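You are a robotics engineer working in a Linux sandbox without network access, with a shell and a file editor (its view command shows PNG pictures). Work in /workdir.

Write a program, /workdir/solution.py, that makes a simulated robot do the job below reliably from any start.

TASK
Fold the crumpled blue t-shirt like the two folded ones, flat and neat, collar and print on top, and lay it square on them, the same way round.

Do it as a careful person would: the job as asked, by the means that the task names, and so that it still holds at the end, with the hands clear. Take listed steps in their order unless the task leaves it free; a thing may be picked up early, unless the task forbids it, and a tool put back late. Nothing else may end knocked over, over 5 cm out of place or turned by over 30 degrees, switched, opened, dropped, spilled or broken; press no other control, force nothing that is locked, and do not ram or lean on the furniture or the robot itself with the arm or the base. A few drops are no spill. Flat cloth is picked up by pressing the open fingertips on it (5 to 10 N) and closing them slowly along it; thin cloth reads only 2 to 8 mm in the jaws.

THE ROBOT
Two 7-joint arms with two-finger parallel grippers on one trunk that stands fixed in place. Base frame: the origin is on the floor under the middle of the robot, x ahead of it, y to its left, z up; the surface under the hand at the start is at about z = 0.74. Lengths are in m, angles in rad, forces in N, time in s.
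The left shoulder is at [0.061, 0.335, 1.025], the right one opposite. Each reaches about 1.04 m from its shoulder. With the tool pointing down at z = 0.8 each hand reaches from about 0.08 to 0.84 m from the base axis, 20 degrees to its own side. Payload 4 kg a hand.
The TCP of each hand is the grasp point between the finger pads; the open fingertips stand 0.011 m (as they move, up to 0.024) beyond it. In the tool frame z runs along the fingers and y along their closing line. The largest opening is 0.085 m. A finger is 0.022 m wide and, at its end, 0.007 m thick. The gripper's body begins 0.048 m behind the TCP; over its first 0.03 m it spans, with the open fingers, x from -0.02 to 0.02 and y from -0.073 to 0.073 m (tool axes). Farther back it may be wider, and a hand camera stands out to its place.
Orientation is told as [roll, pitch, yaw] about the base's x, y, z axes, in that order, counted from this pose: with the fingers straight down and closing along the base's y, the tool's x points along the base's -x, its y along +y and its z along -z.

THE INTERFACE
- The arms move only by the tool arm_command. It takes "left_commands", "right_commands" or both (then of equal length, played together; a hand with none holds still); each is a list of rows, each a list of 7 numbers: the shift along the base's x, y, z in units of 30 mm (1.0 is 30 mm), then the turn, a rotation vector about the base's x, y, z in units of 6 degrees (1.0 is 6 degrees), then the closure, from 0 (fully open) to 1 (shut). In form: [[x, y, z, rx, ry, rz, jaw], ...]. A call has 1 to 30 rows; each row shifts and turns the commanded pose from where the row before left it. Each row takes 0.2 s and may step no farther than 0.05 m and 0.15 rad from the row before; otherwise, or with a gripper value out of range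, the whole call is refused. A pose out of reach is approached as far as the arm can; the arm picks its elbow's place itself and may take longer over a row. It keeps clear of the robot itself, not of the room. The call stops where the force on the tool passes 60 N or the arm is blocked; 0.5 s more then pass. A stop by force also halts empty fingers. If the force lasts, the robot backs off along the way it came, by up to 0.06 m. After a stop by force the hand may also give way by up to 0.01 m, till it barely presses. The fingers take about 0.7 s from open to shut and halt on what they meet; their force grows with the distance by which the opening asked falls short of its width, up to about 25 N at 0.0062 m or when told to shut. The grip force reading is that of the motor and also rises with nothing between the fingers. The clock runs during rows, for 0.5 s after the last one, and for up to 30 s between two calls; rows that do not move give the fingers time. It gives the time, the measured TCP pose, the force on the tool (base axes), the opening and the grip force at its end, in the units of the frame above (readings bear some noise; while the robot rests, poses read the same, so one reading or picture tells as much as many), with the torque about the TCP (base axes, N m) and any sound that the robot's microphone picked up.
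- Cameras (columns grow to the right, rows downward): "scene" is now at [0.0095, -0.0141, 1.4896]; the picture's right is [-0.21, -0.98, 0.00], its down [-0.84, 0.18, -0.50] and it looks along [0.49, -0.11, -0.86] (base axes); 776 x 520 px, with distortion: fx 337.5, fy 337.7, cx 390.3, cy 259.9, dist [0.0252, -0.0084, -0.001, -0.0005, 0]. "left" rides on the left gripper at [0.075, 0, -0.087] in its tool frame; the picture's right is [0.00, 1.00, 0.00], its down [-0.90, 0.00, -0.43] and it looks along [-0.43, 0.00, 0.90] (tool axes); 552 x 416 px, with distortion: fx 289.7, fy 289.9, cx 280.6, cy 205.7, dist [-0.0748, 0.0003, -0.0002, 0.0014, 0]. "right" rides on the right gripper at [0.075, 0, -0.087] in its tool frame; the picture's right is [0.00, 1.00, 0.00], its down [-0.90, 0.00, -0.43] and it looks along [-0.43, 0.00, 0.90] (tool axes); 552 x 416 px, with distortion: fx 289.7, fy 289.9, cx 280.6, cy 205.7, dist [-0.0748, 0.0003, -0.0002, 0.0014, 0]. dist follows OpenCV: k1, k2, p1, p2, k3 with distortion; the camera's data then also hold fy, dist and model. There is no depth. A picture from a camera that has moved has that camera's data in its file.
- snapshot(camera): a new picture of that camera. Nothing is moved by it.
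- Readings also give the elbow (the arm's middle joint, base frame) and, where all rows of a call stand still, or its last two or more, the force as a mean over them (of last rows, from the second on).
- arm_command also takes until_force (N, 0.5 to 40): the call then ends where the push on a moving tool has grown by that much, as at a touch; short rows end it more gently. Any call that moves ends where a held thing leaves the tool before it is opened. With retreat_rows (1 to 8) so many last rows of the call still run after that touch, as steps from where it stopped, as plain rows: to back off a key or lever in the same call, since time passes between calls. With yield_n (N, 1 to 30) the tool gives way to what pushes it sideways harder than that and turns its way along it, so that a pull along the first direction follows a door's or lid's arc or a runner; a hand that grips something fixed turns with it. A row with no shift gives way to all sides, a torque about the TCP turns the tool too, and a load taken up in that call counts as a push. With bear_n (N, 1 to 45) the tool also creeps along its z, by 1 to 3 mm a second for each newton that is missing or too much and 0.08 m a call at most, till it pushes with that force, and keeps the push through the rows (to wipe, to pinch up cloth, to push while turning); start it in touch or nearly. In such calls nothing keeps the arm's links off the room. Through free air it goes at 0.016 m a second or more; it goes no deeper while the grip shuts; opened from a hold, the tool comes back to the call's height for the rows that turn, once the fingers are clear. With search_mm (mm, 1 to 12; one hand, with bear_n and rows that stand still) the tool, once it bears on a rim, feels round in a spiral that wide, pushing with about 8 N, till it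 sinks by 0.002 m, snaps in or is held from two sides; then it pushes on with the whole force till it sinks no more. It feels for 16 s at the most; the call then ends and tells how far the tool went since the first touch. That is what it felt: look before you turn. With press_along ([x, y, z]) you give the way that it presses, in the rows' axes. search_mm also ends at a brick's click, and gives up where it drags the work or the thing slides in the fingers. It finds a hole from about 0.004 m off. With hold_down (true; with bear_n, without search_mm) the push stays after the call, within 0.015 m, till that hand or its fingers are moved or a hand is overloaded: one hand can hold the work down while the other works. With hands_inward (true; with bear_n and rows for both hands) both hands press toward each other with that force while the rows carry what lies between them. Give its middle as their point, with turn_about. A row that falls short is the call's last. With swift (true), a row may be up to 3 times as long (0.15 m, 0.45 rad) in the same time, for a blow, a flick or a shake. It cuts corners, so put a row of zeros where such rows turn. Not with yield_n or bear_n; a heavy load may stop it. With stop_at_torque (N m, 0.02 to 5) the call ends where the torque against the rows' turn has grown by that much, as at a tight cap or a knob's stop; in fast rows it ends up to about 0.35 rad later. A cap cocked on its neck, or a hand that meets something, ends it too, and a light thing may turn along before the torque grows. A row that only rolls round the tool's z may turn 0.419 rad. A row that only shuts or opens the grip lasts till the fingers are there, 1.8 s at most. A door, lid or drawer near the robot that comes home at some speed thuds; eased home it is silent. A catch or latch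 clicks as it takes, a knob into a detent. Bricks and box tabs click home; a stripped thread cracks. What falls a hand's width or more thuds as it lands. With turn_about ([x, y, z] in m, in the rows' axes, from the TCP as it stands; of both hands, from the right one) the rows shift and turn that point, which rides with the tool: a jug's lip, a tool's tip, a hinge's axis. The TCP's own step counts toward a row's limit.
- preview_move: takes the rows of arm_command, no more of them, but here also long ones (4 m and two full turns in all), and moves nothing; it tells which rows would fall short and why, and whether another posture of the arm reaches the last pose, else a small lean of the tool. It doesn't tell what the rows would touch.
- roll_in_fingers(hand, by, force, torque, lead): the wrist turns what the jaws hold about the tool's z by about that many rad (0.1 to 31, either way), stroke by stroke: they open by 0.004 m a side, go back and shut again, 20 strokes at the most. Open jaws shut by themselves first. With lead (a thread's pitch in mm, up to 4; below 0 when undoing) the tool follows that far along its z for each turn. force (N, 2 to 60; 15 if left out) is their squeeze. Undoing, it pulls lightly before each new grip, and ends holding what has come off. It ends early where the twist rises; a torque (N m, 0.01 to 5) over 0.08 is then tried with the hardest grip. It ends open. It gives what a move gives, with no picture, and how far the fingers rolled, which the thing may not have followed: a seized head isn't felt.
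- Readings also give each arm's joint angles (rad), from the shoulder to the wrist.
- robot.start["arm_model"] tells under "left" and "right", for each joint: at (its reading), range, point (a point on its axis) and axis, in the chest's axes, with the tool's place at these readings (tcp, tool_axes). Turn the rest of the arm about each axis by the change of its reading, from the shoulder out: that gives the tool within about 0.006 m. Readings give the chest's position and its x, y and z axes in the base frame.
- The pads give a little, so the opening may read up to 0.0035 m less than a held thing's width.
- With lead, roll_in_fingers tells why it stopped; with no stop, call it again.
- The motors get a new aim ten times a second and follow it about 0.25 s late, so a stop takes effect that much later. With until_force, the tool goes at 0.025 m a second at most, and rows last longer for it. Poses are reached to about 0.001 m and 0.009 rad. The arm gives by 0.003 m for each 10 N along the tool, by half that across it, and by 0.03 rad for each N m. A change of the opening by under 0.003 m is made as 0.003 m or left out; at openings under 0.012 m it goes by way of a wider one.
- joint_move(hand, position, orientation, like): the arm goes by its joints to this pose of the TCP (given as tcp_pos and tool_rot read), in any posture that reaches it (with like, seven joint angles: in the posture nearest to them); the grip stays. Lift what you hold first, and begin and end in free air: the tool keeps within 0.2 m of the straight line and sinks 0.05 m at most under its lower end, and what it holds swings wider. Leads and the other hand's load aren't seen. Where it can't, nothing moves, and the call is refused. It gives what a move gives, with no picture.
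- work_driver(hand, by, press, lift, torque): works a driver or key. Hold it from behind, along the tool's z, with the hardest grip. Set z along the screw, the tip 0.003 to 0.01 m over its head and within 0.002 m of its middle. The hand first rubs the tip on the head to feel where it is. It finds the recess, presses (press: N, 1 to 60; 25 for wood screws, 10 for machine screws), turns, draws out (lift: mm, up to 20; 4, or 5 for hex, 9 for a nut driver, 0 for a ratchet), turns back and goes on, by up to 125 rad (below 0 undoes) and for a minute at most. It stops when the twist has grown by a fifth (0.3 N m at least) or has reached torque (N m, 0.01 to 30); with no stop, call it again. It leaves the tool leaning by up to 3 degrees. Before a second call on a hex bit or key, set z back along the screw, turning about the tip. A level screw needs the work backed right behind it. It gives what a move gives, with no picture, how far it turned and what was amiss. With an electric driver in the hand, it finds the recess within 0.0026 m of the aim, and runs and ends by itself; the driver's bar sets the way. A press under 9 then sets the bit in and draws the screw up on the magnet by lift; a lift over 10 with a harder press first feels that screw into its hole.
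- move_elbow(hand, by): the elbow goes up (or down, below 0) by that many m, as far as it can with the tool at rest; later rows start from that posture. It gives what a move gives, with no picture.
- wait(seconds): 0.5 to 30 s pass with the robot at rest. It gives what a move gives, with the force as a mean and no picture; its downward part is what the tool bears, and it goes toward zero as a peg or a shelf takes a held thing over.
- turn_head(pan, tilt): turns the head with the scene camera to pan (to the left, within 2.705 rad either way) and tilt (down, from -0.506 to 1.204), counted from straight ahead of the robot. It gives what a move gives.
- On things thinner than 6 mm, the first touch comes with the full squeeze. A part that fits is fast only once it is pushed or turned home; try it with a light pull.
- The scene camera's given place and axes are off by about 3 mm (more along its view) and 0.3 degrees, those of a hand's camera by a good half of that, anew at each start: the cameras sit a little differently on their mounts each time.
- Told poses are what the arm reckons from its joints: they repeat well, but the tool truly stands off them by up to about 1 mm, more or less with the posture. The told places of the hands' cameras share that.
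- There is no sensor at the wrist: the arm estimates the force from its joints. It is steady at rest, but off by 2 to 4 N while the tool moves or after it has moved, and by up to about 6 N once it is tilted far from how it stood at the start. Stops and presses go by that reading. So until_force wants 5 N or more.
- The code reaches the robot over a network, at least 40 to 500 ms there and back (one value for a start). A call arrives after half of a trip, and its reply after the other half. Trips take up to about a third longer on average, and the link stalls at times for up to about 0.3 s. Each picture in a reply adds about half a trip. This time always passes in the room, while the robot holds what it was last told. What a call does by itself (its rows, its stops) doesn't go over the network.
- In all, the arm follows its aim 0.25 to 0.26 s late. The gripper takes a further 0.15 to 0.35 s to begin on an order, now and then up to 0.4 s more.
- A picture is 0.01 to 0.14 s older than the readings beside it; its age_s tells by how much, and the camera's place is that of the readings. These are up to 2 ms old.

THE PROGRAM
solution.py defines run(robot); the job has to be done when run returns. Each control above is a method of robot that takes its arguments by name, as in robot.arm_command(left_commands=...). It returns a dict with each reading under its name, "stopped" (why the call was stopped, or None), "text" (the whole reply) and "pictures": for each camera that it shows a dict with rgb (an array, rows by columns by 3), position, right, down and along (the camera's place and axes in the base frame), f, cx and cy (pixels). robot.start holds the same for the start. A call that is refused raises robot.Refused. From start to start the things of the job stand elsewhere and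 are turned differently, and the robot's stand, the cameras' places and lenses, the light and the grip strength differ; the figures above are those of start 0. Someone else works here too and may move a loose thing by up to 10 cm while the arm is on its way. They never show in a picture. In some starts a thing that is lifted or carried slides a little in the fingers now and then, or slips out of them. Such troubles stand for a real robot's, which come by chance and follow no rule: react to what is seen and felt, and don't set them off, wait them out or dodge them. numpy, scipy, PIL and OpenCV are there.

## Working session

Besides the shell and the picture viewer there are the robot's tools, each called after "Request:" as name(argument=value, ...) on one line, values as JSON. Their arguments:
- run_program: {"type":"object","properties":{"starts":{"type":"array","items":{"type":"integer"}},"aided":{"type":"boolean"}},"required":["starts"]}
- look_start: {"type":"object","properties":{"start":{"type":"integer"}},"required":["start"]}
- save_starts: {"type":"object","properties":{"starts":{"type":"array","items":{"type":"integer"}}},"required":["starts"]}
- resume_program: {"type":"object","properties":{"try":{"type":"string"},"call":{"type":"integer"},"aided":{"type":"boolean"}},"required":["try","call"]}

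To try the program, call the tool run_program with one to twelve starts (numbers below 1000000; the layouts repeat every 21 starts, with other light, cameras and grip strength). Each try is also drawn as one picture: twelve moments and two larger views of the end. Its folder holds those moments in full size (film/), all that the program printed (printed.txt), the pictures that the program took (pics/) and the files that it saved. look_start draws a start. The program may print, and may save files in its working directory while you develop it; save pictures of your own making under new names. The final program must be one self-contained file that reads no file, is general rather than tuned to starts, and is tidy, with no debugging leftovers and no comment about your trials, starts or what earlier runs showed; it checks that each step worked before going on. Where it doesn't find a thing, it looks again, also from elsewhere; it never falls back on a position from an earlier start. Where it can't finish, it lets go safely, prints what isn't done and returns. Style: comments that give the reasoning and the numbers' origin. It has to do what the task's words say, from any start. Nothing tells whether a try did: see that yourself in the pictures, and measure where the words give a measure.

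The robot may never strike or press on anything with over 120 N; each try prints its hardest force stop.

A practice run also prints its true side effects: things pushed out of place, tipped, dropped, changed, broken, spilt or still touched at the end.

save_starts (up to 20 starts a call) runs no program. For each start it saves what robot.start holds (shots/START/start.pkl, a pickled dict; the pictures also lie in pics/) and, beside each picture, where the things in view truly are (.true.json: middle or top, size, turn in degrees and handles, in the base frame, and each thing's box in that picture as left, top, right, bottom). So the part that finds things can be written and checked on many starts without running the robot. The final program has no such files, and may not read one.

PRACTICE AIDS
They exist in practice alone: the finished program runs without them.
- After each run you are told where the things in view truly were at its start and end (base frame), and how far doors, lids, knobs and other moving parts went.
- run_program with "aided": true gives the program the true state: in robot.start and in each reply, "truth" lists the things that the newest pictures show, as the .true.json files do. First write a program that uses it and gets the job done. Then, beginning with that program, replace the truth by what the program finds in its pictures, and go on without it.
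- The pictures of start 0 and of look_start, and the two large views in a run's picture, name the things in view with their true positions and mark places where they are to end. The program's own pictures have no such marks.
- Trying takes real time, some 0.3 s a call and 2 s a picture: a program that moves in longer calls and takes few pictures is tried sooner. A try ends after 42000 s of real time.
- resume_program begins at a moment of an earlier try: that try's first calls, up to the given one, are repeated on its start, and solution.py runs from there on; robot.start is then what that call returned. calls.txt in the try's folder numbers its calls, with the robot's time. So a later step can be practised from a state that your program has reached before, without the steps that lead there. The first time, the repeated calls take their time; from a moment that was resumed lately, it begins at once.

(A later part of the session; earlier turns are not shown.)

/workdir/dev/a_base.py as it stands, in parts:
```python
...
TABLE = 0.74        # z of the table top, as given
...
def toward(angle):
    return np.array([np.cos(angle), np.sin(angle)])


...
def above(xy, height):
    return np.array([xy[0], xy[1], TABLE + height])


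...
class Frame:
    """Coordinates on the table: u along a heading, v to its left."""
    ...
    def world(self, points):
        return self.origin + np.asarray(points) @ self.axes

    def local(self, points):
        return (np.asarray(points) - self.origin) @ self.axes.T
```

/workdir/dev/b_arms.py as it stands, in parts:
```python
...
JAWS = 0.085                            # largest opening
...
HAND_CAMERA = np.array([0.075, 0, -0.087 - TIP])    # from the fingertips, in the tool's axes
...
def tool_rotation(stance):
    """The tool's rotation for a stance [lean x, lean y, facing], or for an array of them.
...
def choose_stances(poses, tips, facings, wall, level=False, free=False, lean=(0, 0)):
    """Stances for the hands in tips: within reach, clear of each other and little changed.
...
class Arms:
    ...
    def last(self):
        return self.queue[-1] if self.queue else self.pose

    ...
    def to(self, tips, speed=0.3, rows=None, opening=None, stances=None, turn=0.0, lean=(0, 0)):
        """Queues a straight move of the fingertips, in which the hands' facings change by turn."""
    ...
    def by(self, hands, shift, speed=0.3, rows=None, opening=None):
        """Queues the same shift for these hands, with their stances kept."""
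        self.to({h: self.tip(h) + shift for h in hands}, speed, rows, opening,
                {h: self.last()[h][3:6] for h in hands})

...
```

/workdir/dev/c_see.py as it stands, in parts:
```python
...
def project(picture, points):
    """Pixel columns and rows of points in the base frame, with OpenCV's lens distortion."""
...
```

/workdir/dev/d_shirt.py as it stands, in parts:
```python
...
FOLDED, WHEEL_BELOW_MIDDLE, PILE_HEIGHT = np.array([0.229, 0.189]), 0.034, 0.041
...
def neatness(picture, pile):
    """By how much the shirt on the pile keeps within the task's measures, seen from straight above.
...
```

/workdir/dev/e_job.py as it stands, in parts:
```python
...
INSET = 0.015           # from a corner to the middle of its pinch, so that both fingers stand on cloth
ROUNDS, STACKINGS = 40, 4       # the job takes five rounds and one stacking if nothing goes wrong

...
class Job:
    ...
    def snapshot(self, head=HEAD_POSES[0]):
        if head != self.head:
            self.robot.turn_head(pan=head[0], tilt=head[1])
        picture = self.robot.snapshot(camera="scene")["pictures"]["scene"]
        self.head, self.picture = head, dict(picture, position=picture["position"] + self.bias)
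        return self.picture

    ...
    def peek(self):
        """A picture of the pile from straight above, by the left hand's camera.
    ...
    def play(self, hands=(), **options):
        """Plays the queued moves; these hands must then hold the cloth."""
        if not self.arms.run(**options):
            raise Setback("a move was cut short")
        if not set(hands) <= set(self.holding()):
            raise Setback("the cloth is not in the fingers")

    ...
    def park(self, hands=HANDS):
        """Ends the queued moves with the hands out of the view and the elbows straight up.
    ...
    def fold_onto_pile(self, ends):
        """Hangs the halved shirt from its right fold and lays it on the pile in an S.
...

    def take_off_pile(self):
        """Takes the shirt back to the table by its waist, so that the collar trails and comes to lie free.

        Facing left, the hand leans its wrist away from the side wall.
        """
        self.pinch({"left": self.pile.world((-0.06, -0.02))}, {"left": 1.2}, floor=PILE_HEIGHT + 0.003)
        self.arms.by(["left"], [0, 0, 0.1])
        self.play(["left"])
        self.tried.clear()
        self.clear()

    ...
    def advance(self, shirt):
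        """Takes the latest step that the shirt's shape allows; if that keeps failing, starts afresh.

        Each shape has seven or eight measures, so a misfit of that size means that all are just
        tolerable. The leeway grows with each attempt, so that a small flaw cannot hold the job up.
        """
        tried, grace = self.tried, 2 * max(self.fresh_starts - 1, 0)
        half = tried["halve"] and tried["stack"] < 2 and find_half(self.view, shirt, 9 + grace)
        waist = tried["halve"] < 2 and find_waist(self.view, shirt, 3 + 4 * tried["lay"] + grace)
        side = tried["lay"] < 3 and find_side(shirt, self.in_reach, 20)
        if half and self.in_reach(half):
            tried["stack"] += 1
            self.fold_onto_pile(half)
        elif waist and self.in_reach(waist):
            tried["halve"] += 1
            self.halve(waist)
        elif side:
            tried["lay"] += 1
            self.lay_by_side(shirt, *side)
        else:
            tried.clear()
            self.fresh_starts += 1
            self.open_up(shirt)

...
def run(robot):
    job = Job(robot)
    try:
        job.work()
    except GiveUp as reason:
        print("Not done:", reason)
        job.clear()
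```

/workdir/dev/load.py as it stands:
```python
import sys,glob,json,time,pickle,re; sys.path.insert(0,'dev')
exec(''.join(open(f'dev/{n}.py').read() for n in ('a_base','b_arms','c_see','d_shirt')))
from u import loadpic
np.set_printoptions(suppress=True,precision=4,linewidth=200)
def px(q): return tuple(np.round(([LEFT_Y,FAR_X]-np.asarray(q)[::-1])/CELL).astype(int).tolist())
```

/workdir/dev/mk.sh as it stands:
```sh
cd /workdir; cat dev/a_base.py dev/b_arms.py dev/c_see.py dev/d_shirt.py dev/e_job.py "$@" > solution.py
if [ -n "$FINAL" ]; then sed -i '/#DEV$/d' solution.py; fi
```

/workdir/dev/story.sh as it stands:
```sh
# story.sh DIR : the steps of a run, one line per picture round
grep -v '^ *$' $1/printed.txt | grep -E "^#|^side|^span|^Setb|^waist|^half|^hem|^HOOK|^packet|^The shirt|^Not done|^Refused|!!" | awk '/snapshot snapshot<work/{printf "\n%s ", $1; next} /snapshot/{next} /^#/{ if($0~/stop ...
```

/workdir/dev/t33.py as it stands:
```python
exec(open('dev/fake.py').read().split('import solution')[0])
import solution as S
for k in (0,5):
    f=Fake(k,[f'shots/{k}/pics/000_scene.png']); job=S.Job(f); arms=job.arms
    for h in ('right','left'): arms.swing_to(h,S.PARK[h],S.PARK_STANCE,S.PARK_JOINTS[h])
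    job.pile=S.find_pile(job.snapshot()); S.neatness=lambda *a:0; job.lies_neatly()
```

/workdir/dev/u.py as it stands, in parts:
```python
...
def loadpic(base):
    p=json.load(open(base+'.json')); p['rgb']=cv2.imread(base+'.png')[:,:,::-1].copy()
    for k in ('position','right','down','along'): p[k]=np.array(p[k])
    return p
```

```bash
cd /workdir; for d in runs/026_start*; do echo == $d; sh dev/story.sh $d | cut -c1-200 | head -n -1; grep -v '^ *$' $d/printed.txt | awk '/stereo/{on=1} on&&/^HOOK/{printf "\n%s ", $0; k=1} on&&k&&/^     l /{s=$0; sub(/.*F \[/,"",s); sub(/\].*/,"",s); printf "z %s F[%s] ", $4, s; k=0} on&&/^     T \[\[/{s=$0; sub(/ box.*/,"",s); n=split(s,a," "); printf "top %s ", a[n]} on&&/^packet/{printf "\n%s\n", $0}'; done
```

```text
== runs/026_start12
work survey peek 
#11 take_ends stretch_and_lay open_up 0.47 stretch_and_lay open_up 
#21 {way -1 ink 151} lay_by_side 
#25 {waist err 2.8} halve 
#30 {half err 0.9} fold_onto_pile 
top 0.836 top 0.836 top 0.836 top 0.836 
packet u -0.112 0.121 v -0.095 0.096 wheel [ 0.014 -0.001] margins [21 31 24 23 14 19 19 24 14 23 14]

HOOK pat -0.09 0.07 z 0.792] F[-0.4, -2.8, 9.6] top 0.819 
HOOK pat -0.04 0.075 z 0.793] F[0.0, -1.5, 7.4] top 0.819 
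HOOK pat 0.03 0.075 z 0.793] F[1.2, -1.3, 4.2] top 0.819 
HOOK pat -0.085 0.02 z 0.79 F[1.9, -0.6, 2.0] top 0.818 top 0.818 top 0.818 top 0.818 top 0.818 
packet u -0.112 0.121 v -0.094 0.1 wheel [ 0.014 -0.001] margins [20 31 24 23 12 19 19 24 15 19 14]
top 0.818 == runs/026_start16
work survey peek 
#11 take_ends stretch_and_lay open_up 0.48 stretch_and_lay open_up 
#23 {way -1 ink 144} lay_by_side 
#28 {waist err 2.9} halve 
#34 {half err 2.2} fold_onto_pile 
top 0.828 top 0.828 top 0.828 top 0.828 
packet u -0.123 0.12 v -0.097 0.102 wheel [ 0.008 -0.002] margins [11 37 23 16 11 20 22 23 14 17 13]

HOOK pat -0.09 0.07 z 0.793] F[-0.5, -0.2, 7.6] top 0.815 
HOOK pat -0.04 0.075 z 0.794] F[-1.1, -0.5, 4.9] top 0.817 
HOOK pat 0.03 0.075 z 0.793] F[0.5, 0.4, 2.7] top 0.816 
HOOK pat -0.085 0.02 z 0.791] F[1.1, 0.3, 0.7] top 0.817 top 0.817 top 0.817 top 0.817 top 0.817 
packet u -0.121 0.118 v -0.097 0.103 wheel [ 0.009 -0.002] margins [14 36 23 18 13 21 22 22 14 17 13]
top 0.817 == runs/026_start18
work survey peek 
#10 take_ends stretch_and_lay open_up 0.46 stretch_and_lay open_up 
#22 {way 1 ink 0} lay_by_side 
#27 take_ends stretch_and_lay open_up 0.43 stretch_and_lay open_up stretch_and_lay open_up 0.47 stretch_and_lay open_up stretch_and_lay open_up 0.33 stretch_and_lay open_up 
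#53 {way -1 ink 496} lay_by_side 
#59 {waist err 0.8} halve halve 
#70 {half err 1.3} fold_onto_pile 
top 0.826 top 0.826 top 0.826 top 0.826 
packet u -0.103 0.122 v -0.094 0.097 wheel [ 0.015 -0.003] margins [21 30 22 14 13 17 21 24 14 23 14]

HOOK pat -0.09 0.07 z 0.793] F[-3.3, -4.7, 9.6] top 0.814 
HOOK pat -0.04 0.075 z 0.793] F[-0.3, -3.2, 11.5] top 0.813 
HOOK pat 0.03 0.075 z 0.791] F[-0.2, -1.3, 7.9] top 0.813 
HOOK pat -0.085 0.02 z 0.79 F[-1.3, 0.3, 0.4] top 0.813 top 0.813 top 0.813 top 0.813 top 0.813 
packet u -0.103 0.12 v -0.095 0.098 wheel [ 0.015 -0.003] margins [20 30 22 14 14 19 22 25 13 21 14]
top 0.813 == runs/026_start8
work survey peek 
#11 take_ends stretch_and_lay open_up 0.47 stretch_and_lay open_up 
#21 {way -1 ink 234} lay_by_side 
#25 {waist err 0.8} halve 
#29 {half err 1.6} fold_onto_pile 
top 0.839 top 0.839 top 0.839 top 0.839 
packet u -0.109 0.121 v -0.095 0.097 wheel [0.016 0.006] margins [21 29 19 19 14 18 20 24 14 22 14]

HOOK pat -0.09 0.07 z 0.791] F[-1.2, 1.4, 4.6] top 0.826 
HOOK pat -0.04 0.075 z 0.794] F[-0.9, -0.5, 6.7] top 0.825 
HOOK pat 0.03 0.075 z 0.793] F[-1.4, -0.2, 5.3] top 0.826 
HOOK pat -0.085 0.02 z 0.791] F[0.1, -1.1, 3.9] top 0.821 top 0.821 top 0.821 top 0.821 top 0.821 
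packet u -0.108 0.121 v -0.095 0.099 wheel [0.015 0.009] margins [20 30 16 18 13 19 20 25 14 21 14]
top 0.821 
```

```bash
cd /workdir; cat > dev/t34.py <<'EOF'
"""Plane-sweep height maps of the packet from the left camera's views."""
exec(open('dev/load.py').read())
import ast
def hmap(ps,pile,res=0.001):
    n=(300,260); U,V=np.meshgrid((n[0]/2-np.arange(n[0]))*res,(n[1]/2-np.arange(n[1]))*res,indexing='ij'); P=pile.world(np.stack([U,V],-1))
    hs=np.arange(0.0,0.11,0.0015); C=[]
    G=[np.log(p['rgb'].astype('f4').mean(2)+5) for p in ps]
    for h in hs:
        I=[]
        for p,g in zip(ps,G):
            c,r=project(p,np.dstack([P,np.full(U.shape,TABLE+h)])); im=cv2.remap(g,c.astype('f4'),r.astype('f4'),cv2.INTER_LINEAR)
            im=cv2.GaussianBlur(im,(0,0),0.9)-cv2.GaussianBlur(im,(0,0),5); I.append(im/np.sqrt(cv2.GaussianBlur(im*im,(0,0),5)+2e-5))
        C.append(sum(cv2.GaussianBlur(a*b,(0,0),6) for a,b in itertools.combinations(I,2)))
    C=np.array(C); H=hs[C.argmax(0)]
    c,r=project(ps[-1],np.dstack([P,TABLE+np.full(U.shape,0.06)])); top=cv2.remap(ps[-1]['rgb'],c.astype('f4'),r.astype('f4'),cv2.INTER_LINEAR)[...,::-1]
    return H,np.clip((top/np.percentile(top[...,0],80))**0.8*200,0,255).astype('u1')
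rows=[]
for d in sorted(glob.glob(f'runs/{sys.argv[1]}*')):
    txt=open(d+'/printed.txt').read(); T=re.findall(r"T pile (\[.*?\]) (\S+)",txt)
    c,yaw=max([(ast.literal_eval(a),float(b)) for a,b in T],key=lambda t:t[0][2]); pile=Frame(c[:2],np.radians(yaw+90))
    L=sorted(glob.glob(d+'/pics/*left.png')); ims=[]
    for grp in (L[-8:-4],L[-4:]):
        H,top=hmap([loadpic(f[:-4]) for f in grp],pile)
        ims+=[top,cv2.applyColorMap(np.clip((H-0.042)/0.055*255,0,255).astype('u1'),cv2.COLORMAP_TURBO)]
        print(d[5:],np.percentile(H[55:245,50:210]-0.042,[5,25,50,75,95]).round(3))
    rows.append(np.hstack(ims))
cv2.imwrite('dev/m.jpg',cv2.resize(np.vstack(rows),None,fx=1.25,fy=1.25),[1,88])
EOF
python3 dev/t34.py 026
```

```text
026_start12 [0.01  0.015 0.018 0.022 0.044]
026_start12 [0.008 0.013 0.018 0.021 0.027]
026_start16 [0.01  0.021 0.026 0.029 0.034]
026_start16 [0.013 0.021 0.024 0.029 0.031]
026_start18 [0.008 0.012 0.015 0.018 0.031]
026_start18 [0.008 0.013 0.015 0.018 0.024]
026_start8 [0.009 0.019 0.024 0.027 0.046]
026_start8 [0.012 0.018 0.022 0.026 0.034]
```

View /workdir/dev/m.jpg

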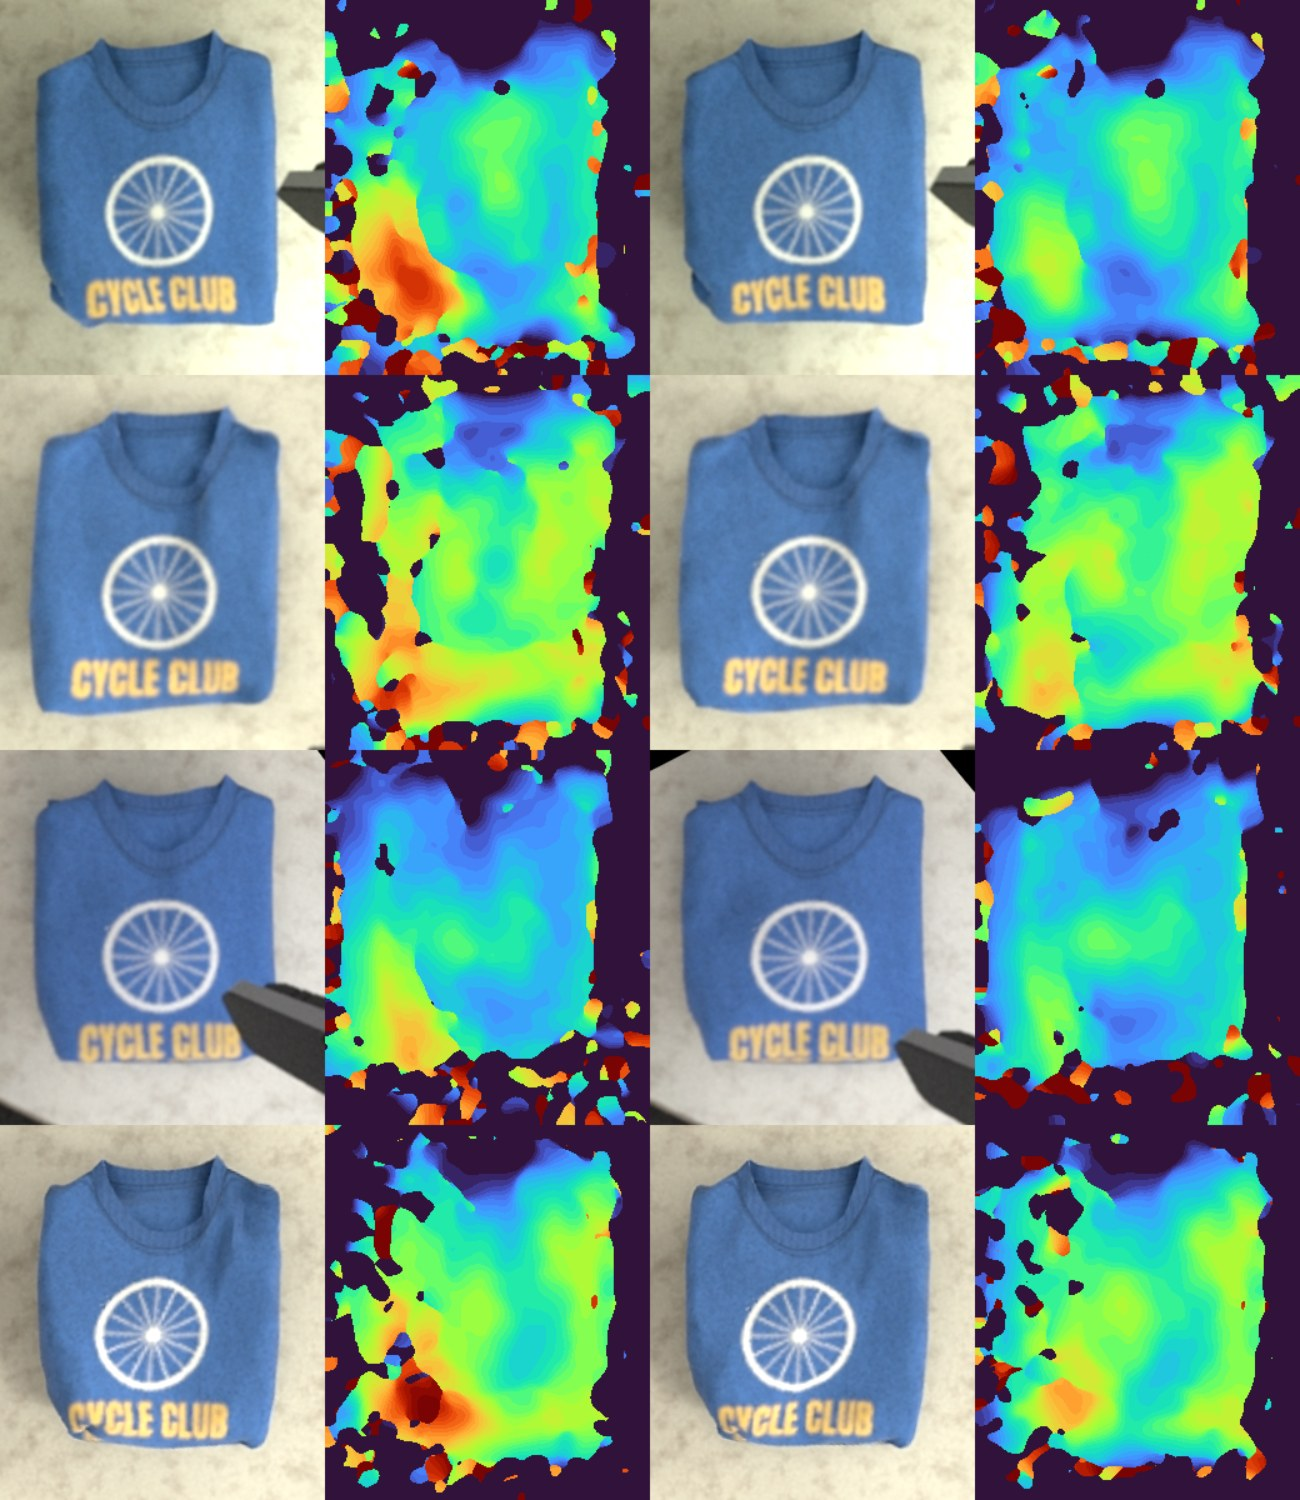

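```bash
cd /workdir; python3 - <<'EOF'
def sub(path, old, new):
    s = open(path).read(); assert s.count(old) == 1, (path, old[:60], s.count(old)); open(path, 'w').write(s.replace(old, new))
sub('dev/e_job.py', '''    def take_off_pile(self):
''', '''    def pat_flat(self):
        """Presses the springy bends down; friction between the layers then keeps them low."""
        for spot in self.pile.world(BENDS):
            self.arms.to({"left": above(spot, PILE_HEIGHT + 0.07)}, opening=0.015)
            self.arms.by(["left"], [0, 0, -0.061], 0.15)    # pressed, the twelve layers are 0.009 m thick
            self.play()
            self.arms.by(["left"], [0, 0, 0.061])
            self.arms.run(); print("HOOK pat", self.pile.local(spot)); self.robot.snapshot(camera="scene")  #DEV
        self.park(["left"])

    def take_off_pile(self):
''')
sub('dev/e_job.py', '''            self.fold_onto_pile(half)
''', '''            self.fold_onto_pile(half)
            self.pat_flat()
''')
sub('dev/e_job.py', '''ROUNDS, STACKINGS''', '''# Places on the folded shirt, from the pile's middle: along the left bend, the crease and the right bend.
BENDS = [(0.03, 0.075), (-0.04, 0.07), (-0.09, 0.07), (-0.07, 0.045), (-0.09, 0.015), (-0.085, -0.06), (0.04, -0.06),
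         (-0.01, 0.03), (-0.08, 0.06)]
ROUNDS, STACKINGS''')
EOF
cat > dev/y_pat3.py <<'EOF'

def stereo(self):
    arms, facing = self.arms, 1.0
    for u, v, tilt in ((0, -0.13, 0.65), (0.07, -0.02, 0.32), (-0.06, -0.02, 0.32)):
        eye = above(self.pile.world((u, v)), 0.30); stance = np.r_[tilt * toward(facing + 0.4), facing]
        stance = choose_stances(arms.last(), {"left": eye - tool_rotation(stance).apply(HAND_CAMERA)}, {"left": facing}, arms.wall, lean=stance[:2])["left"]
        arms.to({"left": eye - tool_rotation(stance).apply(HAND_CAMERA)}, 0.5, opening=JAWS, stances={"left": stance})
        arms.run(); self.robot.snapshot(camera="left")
    neatness(self.peek(), self.pile)
_pat = Job.pat_flat
def pat(self): stereo(self); _pat(self)
def neat(self): stereo(self); self.snapshot(); return True
Job.lies_neatly, Job.pat_flat = neat, pat
EOF
sh dev/mk.sh dev/y_pat3.py dev/z_debug.py; sed -i 's/job.lies_neatly()/job.pat_flat(); job.lies_neatly()/' dev/t33.py; python3 dev/t33.py | grep -v "^q\|^ *-\?0\." | cut -c1-150
```

```text
HOOK pat [0.03  0.075]
HOOK pat [-0.04  0.07]
HOOK pat [-0.09  0.07]
HOOK pat [-0.07   0.045]
HOOK pat [-0.09   0.015]
HOOK pat [-0.085 -0.06 ]
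HOOK pat [ 0.04 -0.06]
HOOK pat [-0.01  0.03]
HOOK pat [-0.08  0.06]
HOOK pat [0.03  0.075]
HOOK pat [-0.04  0.07]
HOOK pat [-0.09  0.07]
HOOK pat [-0.07   0.045]
HOOK pat [-0.09   0.015]
HOOK pat [-0.085 -0.06 ]
HOOK pat [ 0.04 -0.06]
HOOK pat [-0.01  0.03]
HOOK pat [-0.08  0.06]
```

Request:
run_program(starts=[21,24,26,34,44,69,93,124], aided=true)

```text
start 21: the program ran to its end; ended at 206 s after 95 calls; force stops 0; side effects: none; picture: runs/027_start21/film.png
truly, at the start (base frame, m): blue t-shirt middle [0.405, -0.12, 0.765], its own corners (two of the hem, then the upper outer ends) [[0.338, -0.109, 0.742], [0.399, -0.144, 0.767], [0.397, -0.037, 0.741], [0.37, -0.192, 0.741]], the middle of its top edge [0.487, -0.061, 0.741], 21% lying open; folded blue t-shirt middle [0.44, 0.208, 0.771], turned -90.0 degrees; folded blue t-shirt middle [0.439, 0.199, 0.75], turned -92.0 degrees
truly, at the end (base frame, m): blue t-shirt middle [0.441, 0.214, 0.792], its own corners (two of the hem, then the upper outer ends) [[0.516, 0.215, 0.783], [0.524, 0.165, 0.785], [0.471, 0.226, 0.796], [0.461, 0.181, 0.783]], the middle of its top edge [0.565, 0.209, 0.778], 30% lying open; folded blue t-shirt middle [0.44, 0.208, 0.771], turned -90.0 degrees; folded blue t-shirt middle [0.439, 0.199, 0.75], turned -92.0 degrees

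start 24: the program ran to its end; ended at 186 s after 94 calls; force stops 0; side effects: none; picture: runs/027_start24/film.png
truly, at the start (base frame, m): blue t-shirt middle [0.5, -0.101, 0.765], its own corners (two of the hem, then the upper outer ends) [[0.438, -0.127, 0.742], [0.508, -0.124, 0.767], [0.449, -0.035, 0.741], [0.509, -0.18, 0.741]], the middle of its top edge [0.538, -0.007, 0.741], 20% lying open; folded blue t-shirt middle [0.495, 0.255, 0.771], turned -86.0 degrees; folded blue t-shirt middle [0.497, 0.249, 0.75], turned -88.0 degrees
truly, at the end (base frame, m): blue t-shirt middle [0.496, 0.261, 0.792], its own corners (two of the hem, then the upper outer ends) [[0.575, 0.288, 0.783], [0.571, 0.218, 0.789], [0.527, 0.291, 0.791], [0.519, 0.234, 0.783]], the middle of its top edge [0.62, 0.263, 0.772], 31% lying open; folded blue t-shirt middle [0.496, 0.255, 0.771], turned -86.0 degrees; folded blue t-shirt middle [0.497, 0.249, 0.75], turned -88.0 degrees

start 26: the program ran to its end; ended at 558 s after 206 calls; force stops 0; side effects: none; picture: runs/027_start26/film.png
truly, at the start (base frame, m): blue t-shirt middle [0.681, -0.101, 0.765], its own corners (two of the hem, then the upper outer ends) [[0.62, -0.13, 0.742], [0.69, -0.124, 0.767], [0.628, -0.037, 0.741], [0.693, -0.18, 0.741]], the middle of its top edge [0.716, -0.006, 0.741], 20% lying open; folded blue t-shirt middle [0.685, 0.242, 0.771], turned -82.0 degrees; folded blue t-shirt middle [0.687, 0.239, 0.75], turned -84.0 degrees
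truly, at the end (base frame, m): blue t-shirt middle [0.689, 0.242, 0.793], its own corners (two of the hem, then the upper outer ends) [[0.742, 0.255, 0.787], [0.754, 0.224, 0.79], [0.725, 0.282, 0.794], [0.745, 0.217, 0.783]], the middle of its top edge [0.817, 0.25, 0.763], 32% lying open; folded blue t-shirt middle [0.685, 0.242, 0.771], turned -82.0 degrees; folded blue t-shirt middle [0.687, 0.239, 0.75], turned -84.0 degrees

start 34: the program ran to its end; ended at 362 s after 167 calls; force stops 0; side effects: none; picture: runs/027_start34/film.png
truly, at the start (base frame, m): blue t-shirt middle [0.476, -0.107, 0.765], its own corners (two of the hem, then the upper outer ends) [[0.408, -0.104, 0.742], [0.473, -0.132, 0.767], [0.459, -0.025, 0.741], [0.449, -0.183, 0.741]], the middle of its top edge [0.551, -0.039, 0.741], 20% lying open; folded blue t-shirt middle [0.569, 0.189, 0.771], turned -69.0 degrees; folded blue t-shirt middle [0.571, 0.183, 0.75], turned -72.0 degrees
truly, at the end (base frame, m): blue t-shirt middle [0.58, 0.198, 0.792], its own corners (two of the hem, then the upper outer ends) [[0.665, 0.253, 0.782], [0.633, 0.205, 0.789], [0.591, 0.247, 0.793], [0.607, 0.201, 0.783]], the middle of its top edge [0.693, 0.228, 0.766], 31% lying open; folded blue t-shirt middle [0.569, 0.189, 0.771], turned -69.0 degrees; folded blue t-shirt middle [0.571, 0.183, 0.75], turned -72.0 degrees

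start 44: the program ran to its end; ended at 226 s after 95 calls; force stops 0; side effects: none; picture: runs/027_start44/film.png
truly, at the start (base frame, m): blue t-shirt middle [0.54, -0.086, 0.765], its own corners (two of the hem, then the upper outer ends) [[0.478, -0.059, 0.742], [0.529, -0.108, 0.767], [0.552, -0.003, 0.741], [0.489, -0.147, 0.741]], the middle of its top edge [0.634, -0.048, 0.741], 20% lying open; folded blue t-shirt middle [0.528, 0.2, 0.771], turned -93.0 degrees; folded blue t-shirt middle [0.526, 0.188, 0.75], turned -96.0 degrees
truly, at the end (base frame, m): blue t-shirt middle [0.524, 0.207, 0.792], its own corners (two of the hem, then the upper outer ends) [[0.608, 0.211, 0.783], [0.601, 0.141, 0.79], [0.555, 0.229, 0.79], [0.529, 0.182, 0.783]], the middle of its top edge [0.648, 0.194, 0.786], 31% lying open; folded blue t-shirt middle [0.528, 0.2, 0.771], turned -93.0 degrees; folded blue t-shirt middle [0.526, 0.188, 0.75], turned -96.0 degrees

start 69: the program ran to its end; ended at 195 s after 97 calls; force stops 0; side effects: none; picture: runs/027_start69/film.png
truly, at the start (base frame, m): blue t-shirt middle [0.49, -0.108, 0.765], its own corners (two of the hem, then the upper outer ends) [[0.425, -0.123, 0.742], [0.494, -0.133, 0.767], [0.453, -0.034, 0.741], [0.484, -0.188, 0.741]], the middle of its top edge [0.546, -0.023, 0.741], 21% lying open; folded blue t-shirt middle [0.516, 0.215, 0.771], turned -114.0 degrees; folded blue t-shirt middle [0.51, 0.213, 0.75], turned -116.0 degrees
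truly, at the end (base frame, m): blue t-shirt middle [0.511, 0.224, 0.793], its own corners (two of the hem, then the upper outer ends) [[0.572, 0.195, 0.783], [0.547, 0.109, 0.792], [0.54, 0.218, 0.791], [0.506, 0.21, 0.783]], the middle of its top edge [0.627, 0.166, 0.78], 32% lying open; folded blue t-shirt middle [0.516, 0.215, 0.771], turned -114.0 degrees; folded blue t-shirt middle [0.51, 0.213, 0.75], turned -116.0 degrees

start 93: the program ran to its end; ended at 190 s after 93 calls; force stops 0; side effects: none; picture: runs/027_start93/film.png
truly, at the start (base frame, m): blue t-shirt middle [0.516, -0.107, 0.765], its own corners (two of the hem, then the upper outer ends) [[0.454, -0.081, 0.742], [0.505, -0.129, 0.767], [0.527, -0.024, 0.741], [0.466, -0.169, 0.741]], the middle of its top edge [0.61, -0.068, 0.741], 21% lying open; folded blue t-shirt middle [0.442, 0.222, 0.771], turned -75.0 degrees; folded blue t-shirt middle [0.444, 0.22, 0.75], turned -78.0 degrees
truly, at the end (base frame, m): blue t-shirt middle [0.44, 0.23, 0.792], its own corners (two of the hem, then the upper outer ends) [[0.516, 0.269, 0.783], [0.546, 0.205, 0.786], [0.453, 0.266, 0.794], [0.457, 0.209, 0.783]], the middle of its top edge [0.561, 0.251, 0.789], 30% lying open; folded blue t-shirt middle [0.442, 0.222, 0.771], turned -75.0 degrees; folded blue t-shirt middle [0.444, 0.22, 0.75], turned -78.0 degrees

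start 124: the program ran to its end; ended at 217 s after 94 calls; force stops 0; side effects: none; picture: runs/027_start124/film.png
truly, at the start (base frame, m): blue t-shirt middle [0.585, -0.103, 0.765], its own corners (two of the hem, then the upper outer ends) [[0.52, -0.123, 0.742], [0.59, -0.127, 0.767], [0.54, -0.032, 0.741], [0.586, -0.183, 0.741]], the middle of its top edge [0.632, -0.014, 0.741], 21% lying open; folded blue t-shirt middle [0.626, 0.205, 0.771], turned -118.0 degrees; folded blue t-shirt middle [0.619, 0.203, 0.75], turned -121.0 degrees
truly, at the end (base frame, m): blue t-shirt middle [0.621, 0.213, 0.793], its own corners (two of the hem, then the upper outer ends) [[0.679, 0.177, 0.783], [0.675, 0.122, 0.787], [0.666, 0.203, 0.799], [0.619, 0.169, 0.783]], the middle of its top edge [0.733, 0.159, 0.786], 30% lying open; folded blue t-shirt middle [0.626, 0.205, 0.771], turned -118.0 degrees; folded blue t-shirt middle [0.619, 0.203, 0.75], turned -121.0 degrees
```

```bash
cd /workdir; for d in runs/027_start*; do echo; echo == $d; sh dev/story.sh $d | sed 's/{HOOK.*//' | cut -c1-170 | head -n -1 | tail -n +2; grep -v '^ *$' $d/printed.txt | awk '/^packet/{on=1; printf "%s\n", $0} /^HOOK/{k=1} /^     T \[\[/{s=$0; sub(/ box.*/,"",s); n=split(s,a," "); if(k) printf "%s ", a[n]; else last=a[n]; k=0} /^packet/{printf "top %s: ", last}'; echo; grep "^     l " $d/printed.txt | tail -n +2| sed 's/.*elb \[//; s/\]//' | awk '{if($2>m)m=$2}END{print "max elbow y", m}'; done; python3 dev/t34.py 027 >/dev/null; python3 -c "
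import cv2,numpy as np
m=cv2.imread('dev/m.jpg'); h=m.shape[0]//2; m=np.hstack([m[:h],m[h:]]); cv2.imwrite('dev/m.jpg',cv2.resize(m,None,fx=0.75,fy=0.75,interpolation=cv2.INTER_AREA))"
```

```text
== runs/027_start124
#11 take_ends stretch_and_lay open_up 0.48 stretch_and_lay open_up 
#23 {way -1 ink 130} lay_by_side 
#27 {waist err 2.0} halve 
#32 {half err 1.0} fold_onto_pile pat stereo pat stereo peek {packet u -0.119 0.117 v -0.095 0.098 wheel [0.011 0.009] margins [17 34 16 20 11 22 23 25 14 21 14]} pat_fla
packet u -0.119 0.117 v -0.095 0.098 wheel [0.011 0.009] margins [17 34 16 20 11 22 23 25 14 21 14]
top 0.823: 0.822 0.823 0.814 0.813 0.813 0.813 0.813 0.812 0.812 packet u -0.117 0.116 v -0.095 0.1 wheel [0.01  0.011] margins [19 35 14 22 12 24 23 24 14 19 14]
top 0.812: 
max elbow y 0.31

== runs/027_start21
#11 take_ends stretch_and_lay open_up 0.48 stretch_and_lay open_up 
#21 {way -1 ink 182} lay_by_side 
#25 {waist err 0.5} halve 
#32 {half err 1.9} fold_onto_pile pat stereo pat stereo peek {packet u -0.113 0.117 v -0.093 0.099 wheel [0.014 0.008] margins [22 31 17 23 13 22 24 24 13 20 15]} pat_fla
packet u -0.113 0.117 v -0.093 0.099 wheel [0.014 0.008] margins [22 31 17 23 13 22 24 24 13 20 15]
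top 0.824: 0.825 0.826 0.815 0.815 0.815 0.816 0.816 0.816 0.816 packet u -0.109 0.117 v -0.091 0.101 wheel [0.014 0.01 ] margins [22 31 15 20 15 22 23 22 15 18 15]
top 0.816: 
max elbow y 0.29

== runs/027_start24
#11 take_ends stretch_and_lay open_up 0.46 stretch_and_lay open_up 
#21 {way -1 ink 176} lay_by_side 
#25 {waist err 1.1} halve 
#30 {half err 2.7} fold_onto_pile pat stereo pat stereo peek {packet u -0.108 0.124 v -0.097 0.102 wheel [0.024 0.002] margins [15 21 23 18 13 15 20 23 13 18 13]} pat_fla
packet u -0.108 0.124 v -0.097 0.102 wheel [0.024 0.002] margins [15 21 23 18 13 15 20 23 13 18 13]
top 0.842: 0.842 0.838 0.82 0.817 0.817 0.817 0.817 0.817 0.815 packet u -0.108 0.123 v -0.095 0.105 wheel [0.025 0.005] margins [13 20 20 18 12 17 21 24 14 14 13]
top 0.815: 
max elbow y 0.3

== runs/027_start26
#10 take_ends stretch_and_lay open_up 0.47 stretch_and_lay open_up 
#20 {way 1 ink 17} lay_by_side 
#25 take_ends stretch_and_lay open_up 0.51 stretch_and_lay open_up stretch_and_lay open_up 0.34 stretch_and_lay open_up stretch_and_lay open_up 0.53 stretch_and_lay open_
#55 take_ends stretch_and_lay open_up 0.45 stretch_and_lay open_up stretch_and_lay open_up 0.49 stretch_and_lay open_up 
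#75 {way 1 ink 0} lay_by_side play lay_by_side 
#84 {way 1 ink 0} lay_by_side 
#90 {waist err 4.0} play play {way -1 ink 219} lay_by_side 
#98 {waist err 8.1} halve 
#103 {half err 14.9} take_ends stretch_and_lay open_up 0.46 stretch_and_lay open_up stretch_and_lay open_up 0.33 stretch_and_lay open_up 
#120 play play {way 1 ink 0} lay_by_side 
#130 {waist err 10.9} {way -1 ink 199} lay_by_side 
#135 {waist err 4.8} halve 
#141 {half err 11.0} fold_onto_pile play fold_onto_pile pat stereo pat stereo peek {packet u -0.118 0.135 v -0.1 0.09 wheel [ 0.035 -0.005] margins [ 1 10 20 21 14  4 17 
packet u -0.118 0.135 v -0.1 0.09 wheel [ 0.035 -0.005] margins [ 1 10 20 21 14  4 17 19 12 20 15]
top 0.836: 0.836 0.825 0.824 0.819 0.819 0.819 0.82 0.82 0.816 packet u -0.117 0.133 v -0.101 0.093 wheel [ 0.037 -0.007] margins [ 4  8 18 23 13  6 16 19 13 23 14]
top 0.816: 
max elbow y 0.32

== runs/027_start34
#11 take_ends stretch_and_lay open_up 0.46 stretch_and_lay open_up stretch_and_lay open_up 0.29 stretch_and_lay open_up stretch_and_lay open_up 0.46 stretch_and_lay open_
#45 take_ends stretch_and_lay open_up 0.45 stretch_and_lay open_up stretch_and_lay open_up 0.21 stretch_and_lay open_up play stretch_and_lay open_up 0.48 stretch_and_lay 
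#77 play {way -1 ink 230} lay_by_side lay_by_side 
#90 {waist err 5.8} halve play halve halve 
#102 {half err 6.8} fold_onto_pile pat stereo pat stereo pat stereo peek {packet u -0.109 0.131 v -0.098 0.105 wheel [ 0.036 -0.01 ] margins [10  9 15 19 10  9 16 21 10 1
packet u -0.109 0.131 v -0.098 0.105 wheel [ 0.036 -0.01 ] margins [10  9 15 19 10  9 16 21 10 14 11]
top 0.832: 0.83 0.821 0.821 0.821 0.821 0.821 0.821 0.819 0.817 packet u -0.107 0.132 v -0.098 0.105 wheel [ 0.039 -0.01 ] margins [11  6 15 17 11  8 15 22 11 14 13]
top 0.817: 
max elbow y 0.36

== runs/027_start44
#11 take_ends stretch_and_lay open_up 0.48 stretch_and_lay open_up 
#22 {way -1 ink 108} lay_by_side 
#26 {waist err 1.2} halve 
#31 {half err 2.2} fold_onto_pile pat stereo pat stereo pat stereo peek peek {packet u -0.111 0.124 v -0.094 0.104 wheel [0.015 0.003] margins [16 30 22 21 14 15 18 24 13
packet u -0.111 0.124 v -0.094 0.104 wheel [0.015 0.003] margins [16 30 22 21 14 15 18 24 13 16 13]
top 0.832: 0.831 0.829 0.812 0.812 0.812 0.812 0.812 0.812 0.81 packet u -0.109 0.124 v -0.094 0.105 wheel [0.016 0.005] margins [15 29 20 20 14 15 17 24 14 14 13]
top 0.81: 
max elbow y 0.32

== runs/027_start69
#11 take_ends stretch_and_lay open_up 0.47 stretch_and_lay open_up 
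#24 {way -1 ink 117} lay_by_side 
#28 {waist err 1.1} halve 
#33 {half err 2.9} fold_onto_pile pat stereo pat stereo peek {packet u -0.124 0.114 v -0.096 0.108 wheel [ 0.003 -0.001] margins [11 42 24 16 12 25 22 24 14 12  8]} pat_f
packet u -0.124 0.114 v -0.096 0.108 wheel [ 0.003 -0.001] margins [11 42 24 16 12 25 22 24 14 12  8]
top 0.823: 0.822 0.817 0.817 0.817 0.817 0.816 0.813 0.813 0.813 packet u -0.12 0.114 v -0.098 0.108 wheel [0.004 0.002] margins [ 8 41 23 19 13 24 22 21 14 11 10]
top 0.813: 
max elbow y 0.3

== runs/027_start93
#11 take_ends stretch_and_lay open_up 0.44 stretch_and_lay open_up 
#21 {way -1 ink 243} lay_by_side 
#25 {waist err 0.9} halve 
#30 {half err 1.2} fold_onto_pile pat stereo pat stereo peek {packet u -0.107 0.121 v -0.096 0.107 wheel [0.014 0.004] margins [12 31 21 18 12 18 22 24 14 13 13]} pat_fla
packet u -0.107 0.121 v -0.096 0.107 wheel [0.014 0.004] margins [12 31 21 18 12 18 22 24 14 13 13]
top 0.834: 0.834 0.832 0.818 0.817 0.818 0.818 0.818 0.818 0.817 packet u -0.107 0.121 v -0.096 0.109 wheel [0.014 0.005] margins [10 31 20 18 13 18 22 24 14 11 12]
top 0.817: 
max elbow y 0.29
```

View /workdir/dev/m.jpg

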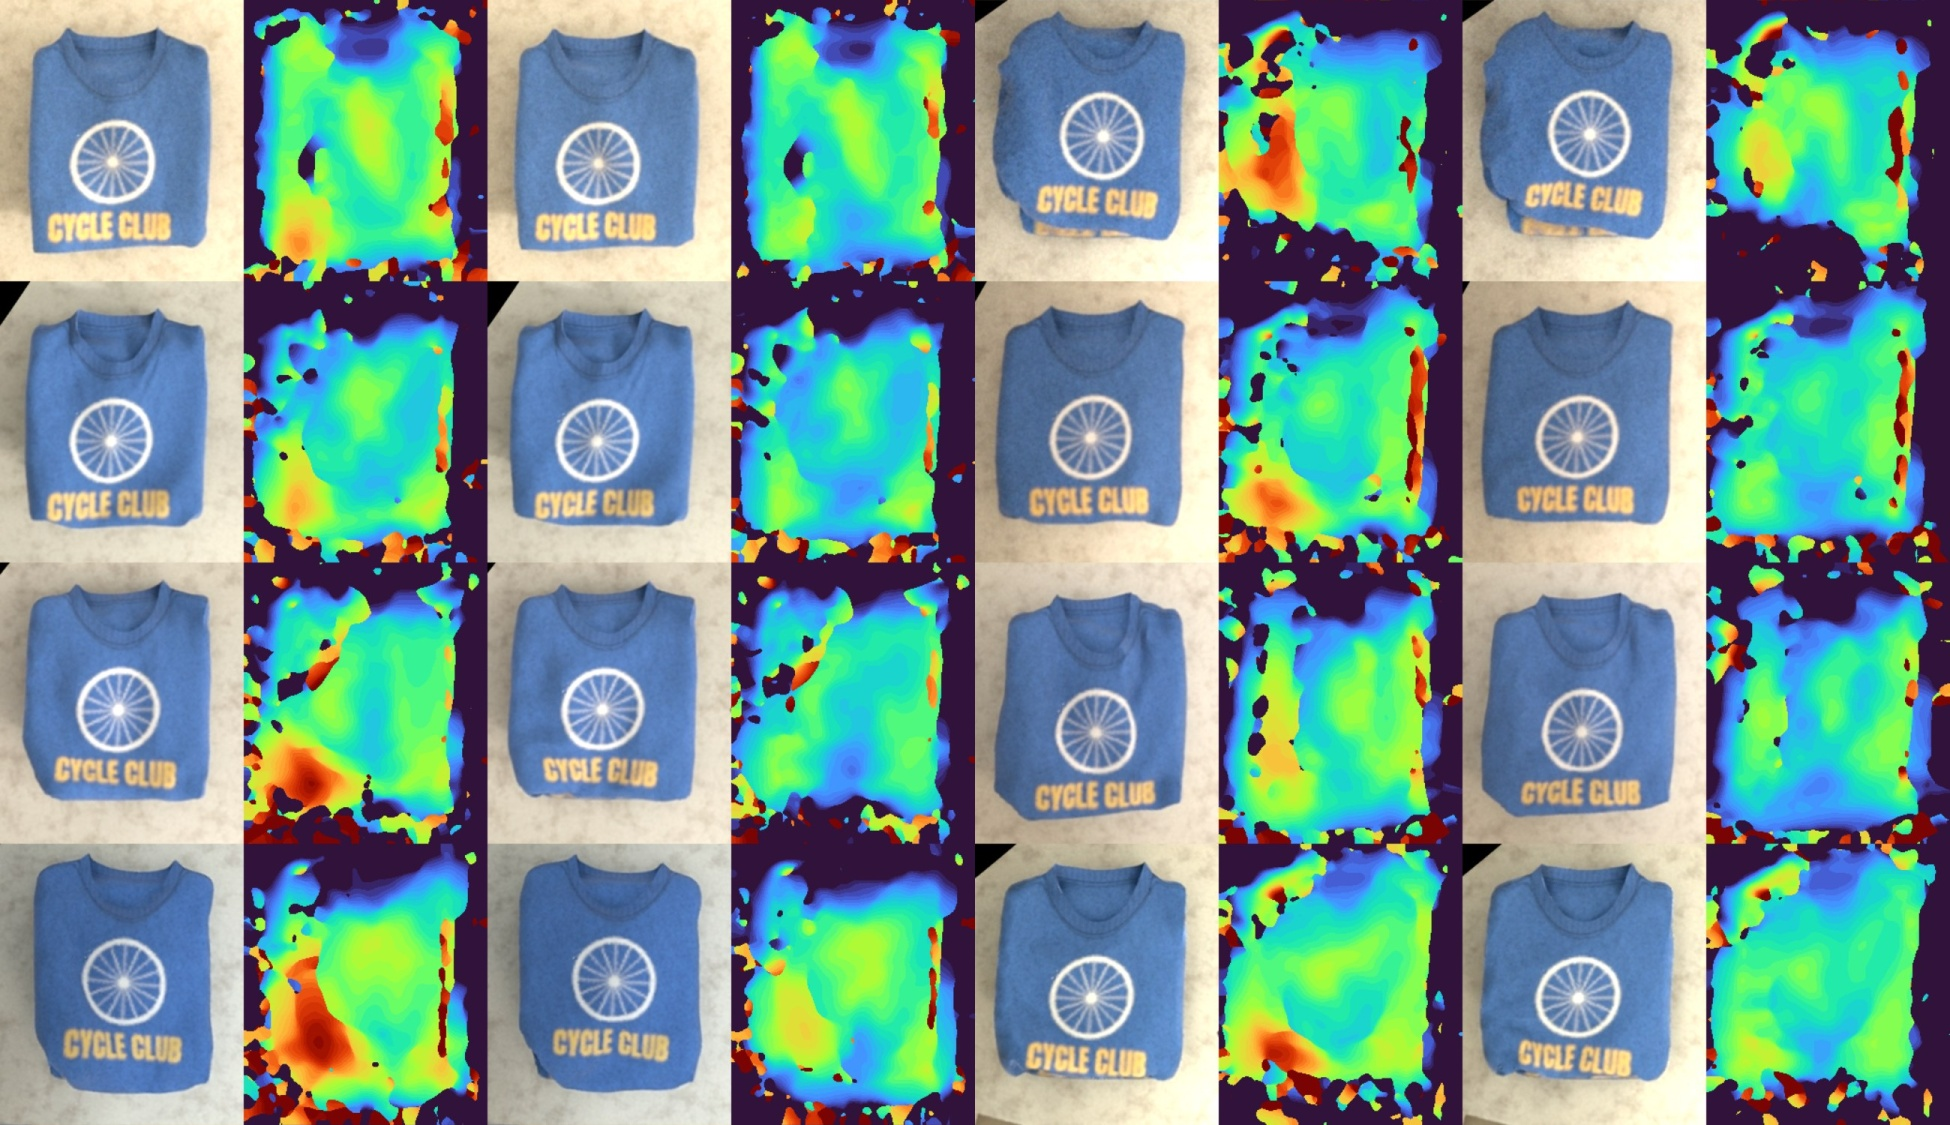

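```bash
cd /workdir; python3 dev/fin.py 027 | cut -c1-200; python3 dev/fin.py 027_start26 027_start34 >/dev/null; for k in 26 34; do grep -E "^waist|^half" runs/027_start$k/printed.txt | cut -c1-220; done; sh dev/story.sh runs/027_start26 | cut -c1-330 | head -7; sh dev/story.sh runs/027_start34 | cut -c1-400 | head -5
```

```text
027_start124 seen pile [0.001 0.005] top 0.812 neck [0.116 0.01 ] box [[0.102, 0.089], [-0.111, 0.094], [-0.101, -0.088], [0.099, -0.083]] own [[0.06, 0.0, 0.001], [0.082, -0.05, 0.005], [0.036, 0.017
027_start21 seen pile [0.001 0.005] top 0.816 neck [0.125 0.001] box [[0.108, -0.088], [0.109, 0.091], [-0.097, 0.098], [-0.102, -0.079]] own [[0.076, 0.007, 0.001], [0.084, -0.043, 0.003], [0.031, 0.
027_start24 seen pile [-0.005  0.001] top 0.815 neck [ 0.124 -0.001] box [[0.113, -0.094], [0.105, 0.1], [-0.088, 0.095], [-0.099, -0.087]] own [[0.081, 0.027, 0.001], [0.072, -0.042, 0.007], [0.033, 
027_start26 seen pile [-0.003 -0.002] top 0.816 neck [ 0.132 -0.01 ] box [[0.116, -0.098], [0.123, 0.093], [-0.11, 0.05], [-0.1, -0.089]] own [[0.058, 0.005, 0.005], [0.066, -0.027, 0.008], [0.045, 0.
027_start34 seen pile [-0.001  0.004] top 0.817 neck [ 0.13  -0.008] box [[0.12, -0.095], [0.125, 0.076], [-0.054, 0.099], [-0.102, -0.076]] own [[0.113, 0.025, 0.0], [0.065, -0.008, 0.007], [0.041, 0
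027_start44 seen pile [-0.003  0.005] top 0.81 neck [0.12 0.  ] box [[0.1, 0.092], [-0.1, 0.102], [-0.104, -0.084], [0.104, -0.094]] own [[0.079, 0.015, 0.001], [0.076, -0.055, 0.008], [0.025, 0.03, 0
027_start69 seen pile [ 0.003 -0.001] top 0.813 neck [0.121 0.   ] box [[0.094, 0.096], [-0.092, 0.113], [-0.101, -0.088], [0.103, -0.087]] own [[0.059, 0.005, 0.001], [0.071, -0.084, 0.01], [0.021, 0
027_start93 seen pile [ 0.006 -0.002] top 0.817 neck [ 0.122 -0.003] box [[0.1, -0.091], [0.101, 0.096], [-0.085, 0.104], [-0.103, -0.078]] own [[0.084, 0.026, 0.001], [0.096, -0.043, 0.004], [0.022, 
waist [[0.9702145030135538, -0.20311695678391262], [0.6993743561355429, -0.14571671885859036]] -102.0 seen [ 0.277  0.125  0.005  0.002  0.076 -0.01  -0.066] error 4.0
waist [[0.8508199243813397, -0.12738832639890244], [0.590889868890031, -0.19861518686400195]] -74.7 seen [0.27  0.121 0.002 0.005 0.089 0.001 0.028] error 8.1
half [ 0.581 -0.033] -33.4 seen [ 0.105  0.004  0.25  -0.012  0.01   0.097  0.164  0.147] error 14.9 area 0.0785
waist [[0.94023689448036, -0.19281840564009453], [0.6804179469019198, -0.17098255156553324]] -94.8 seen [ 0.261  0.127  0.004  0.002  0.093 -0.024  0.079] error 10.9
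waist [[0.8608058058726173, -0.14483924717157307], [0.5970440662102602, -0.19890909904855383]] -78.4 seen [ 0.269  0.123  0.002  0.004  0.086 -0.001  0.063] error 4.8
half [ 0.58  -0.031] -34.6 seen [ 0.104  0.004  0.246 -0.005  0.011  0.101  0.164  0.152] error 11.0 area 0.0811
waist [[0.3877971637146765, -0.21009651478251282], [0.666119758306424, -0.26573997361296153]] 78.7 seen [ 0.284  0.122  0.003  0.003  0.089 -0.001 -0.022] error 5.8
half [ 0.444 -0.077] -38.1 seen [ 0.098  0.002  0.231  0.02  -0.006  0.106  0.168  0.16 ] error 6.8 area 0.0777
work survey peek 
#10 take_ends stretch_and_lay open_up 0.47 stretch_and_lay open_up 
#20 {way 1 ink 17} lay_by_side 
#25 take_ends stretch_and_lay open_up 0.51 stretch_and_lay open_up stretch_and_lay open_up 0.34 stretch_and_lay open_up stretch_and_lay open_up 0.53 stretch_and_lay open_up open_up 
#55 take_ends stretch_and_lay open_up 0.45 stretch_and_lay open_up stretch_and_lay open_up 0.49 stretch_and_lay open_up 
#75 {way 1 ink 0} lay_by_side play lay_by_side 
#84 {way 1 ink 0} lay_by_side 
work survey peek 
#11 take_ends stretch_and_lay open_up 0.46 stretch_and_lay open_up stretch_and_lay open_up 0.29 stretch_and_lay open_up stretch_and_lay open_up 0.46 stretch_and_lay open_up open_up 
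#45 take_ends stretch_and_lay open_up 0.45 stretch_and_lay open_up stretch_and_lay open_up 0.21 stretch_and_lay open_up play stretch_and_lay open_up 0.48 stretch_and_lay open_up 
#77 play {way -1 ink 230} lay_by_side lay_by_side 
#90 {waist err 5.8} halve play halve halve 
```

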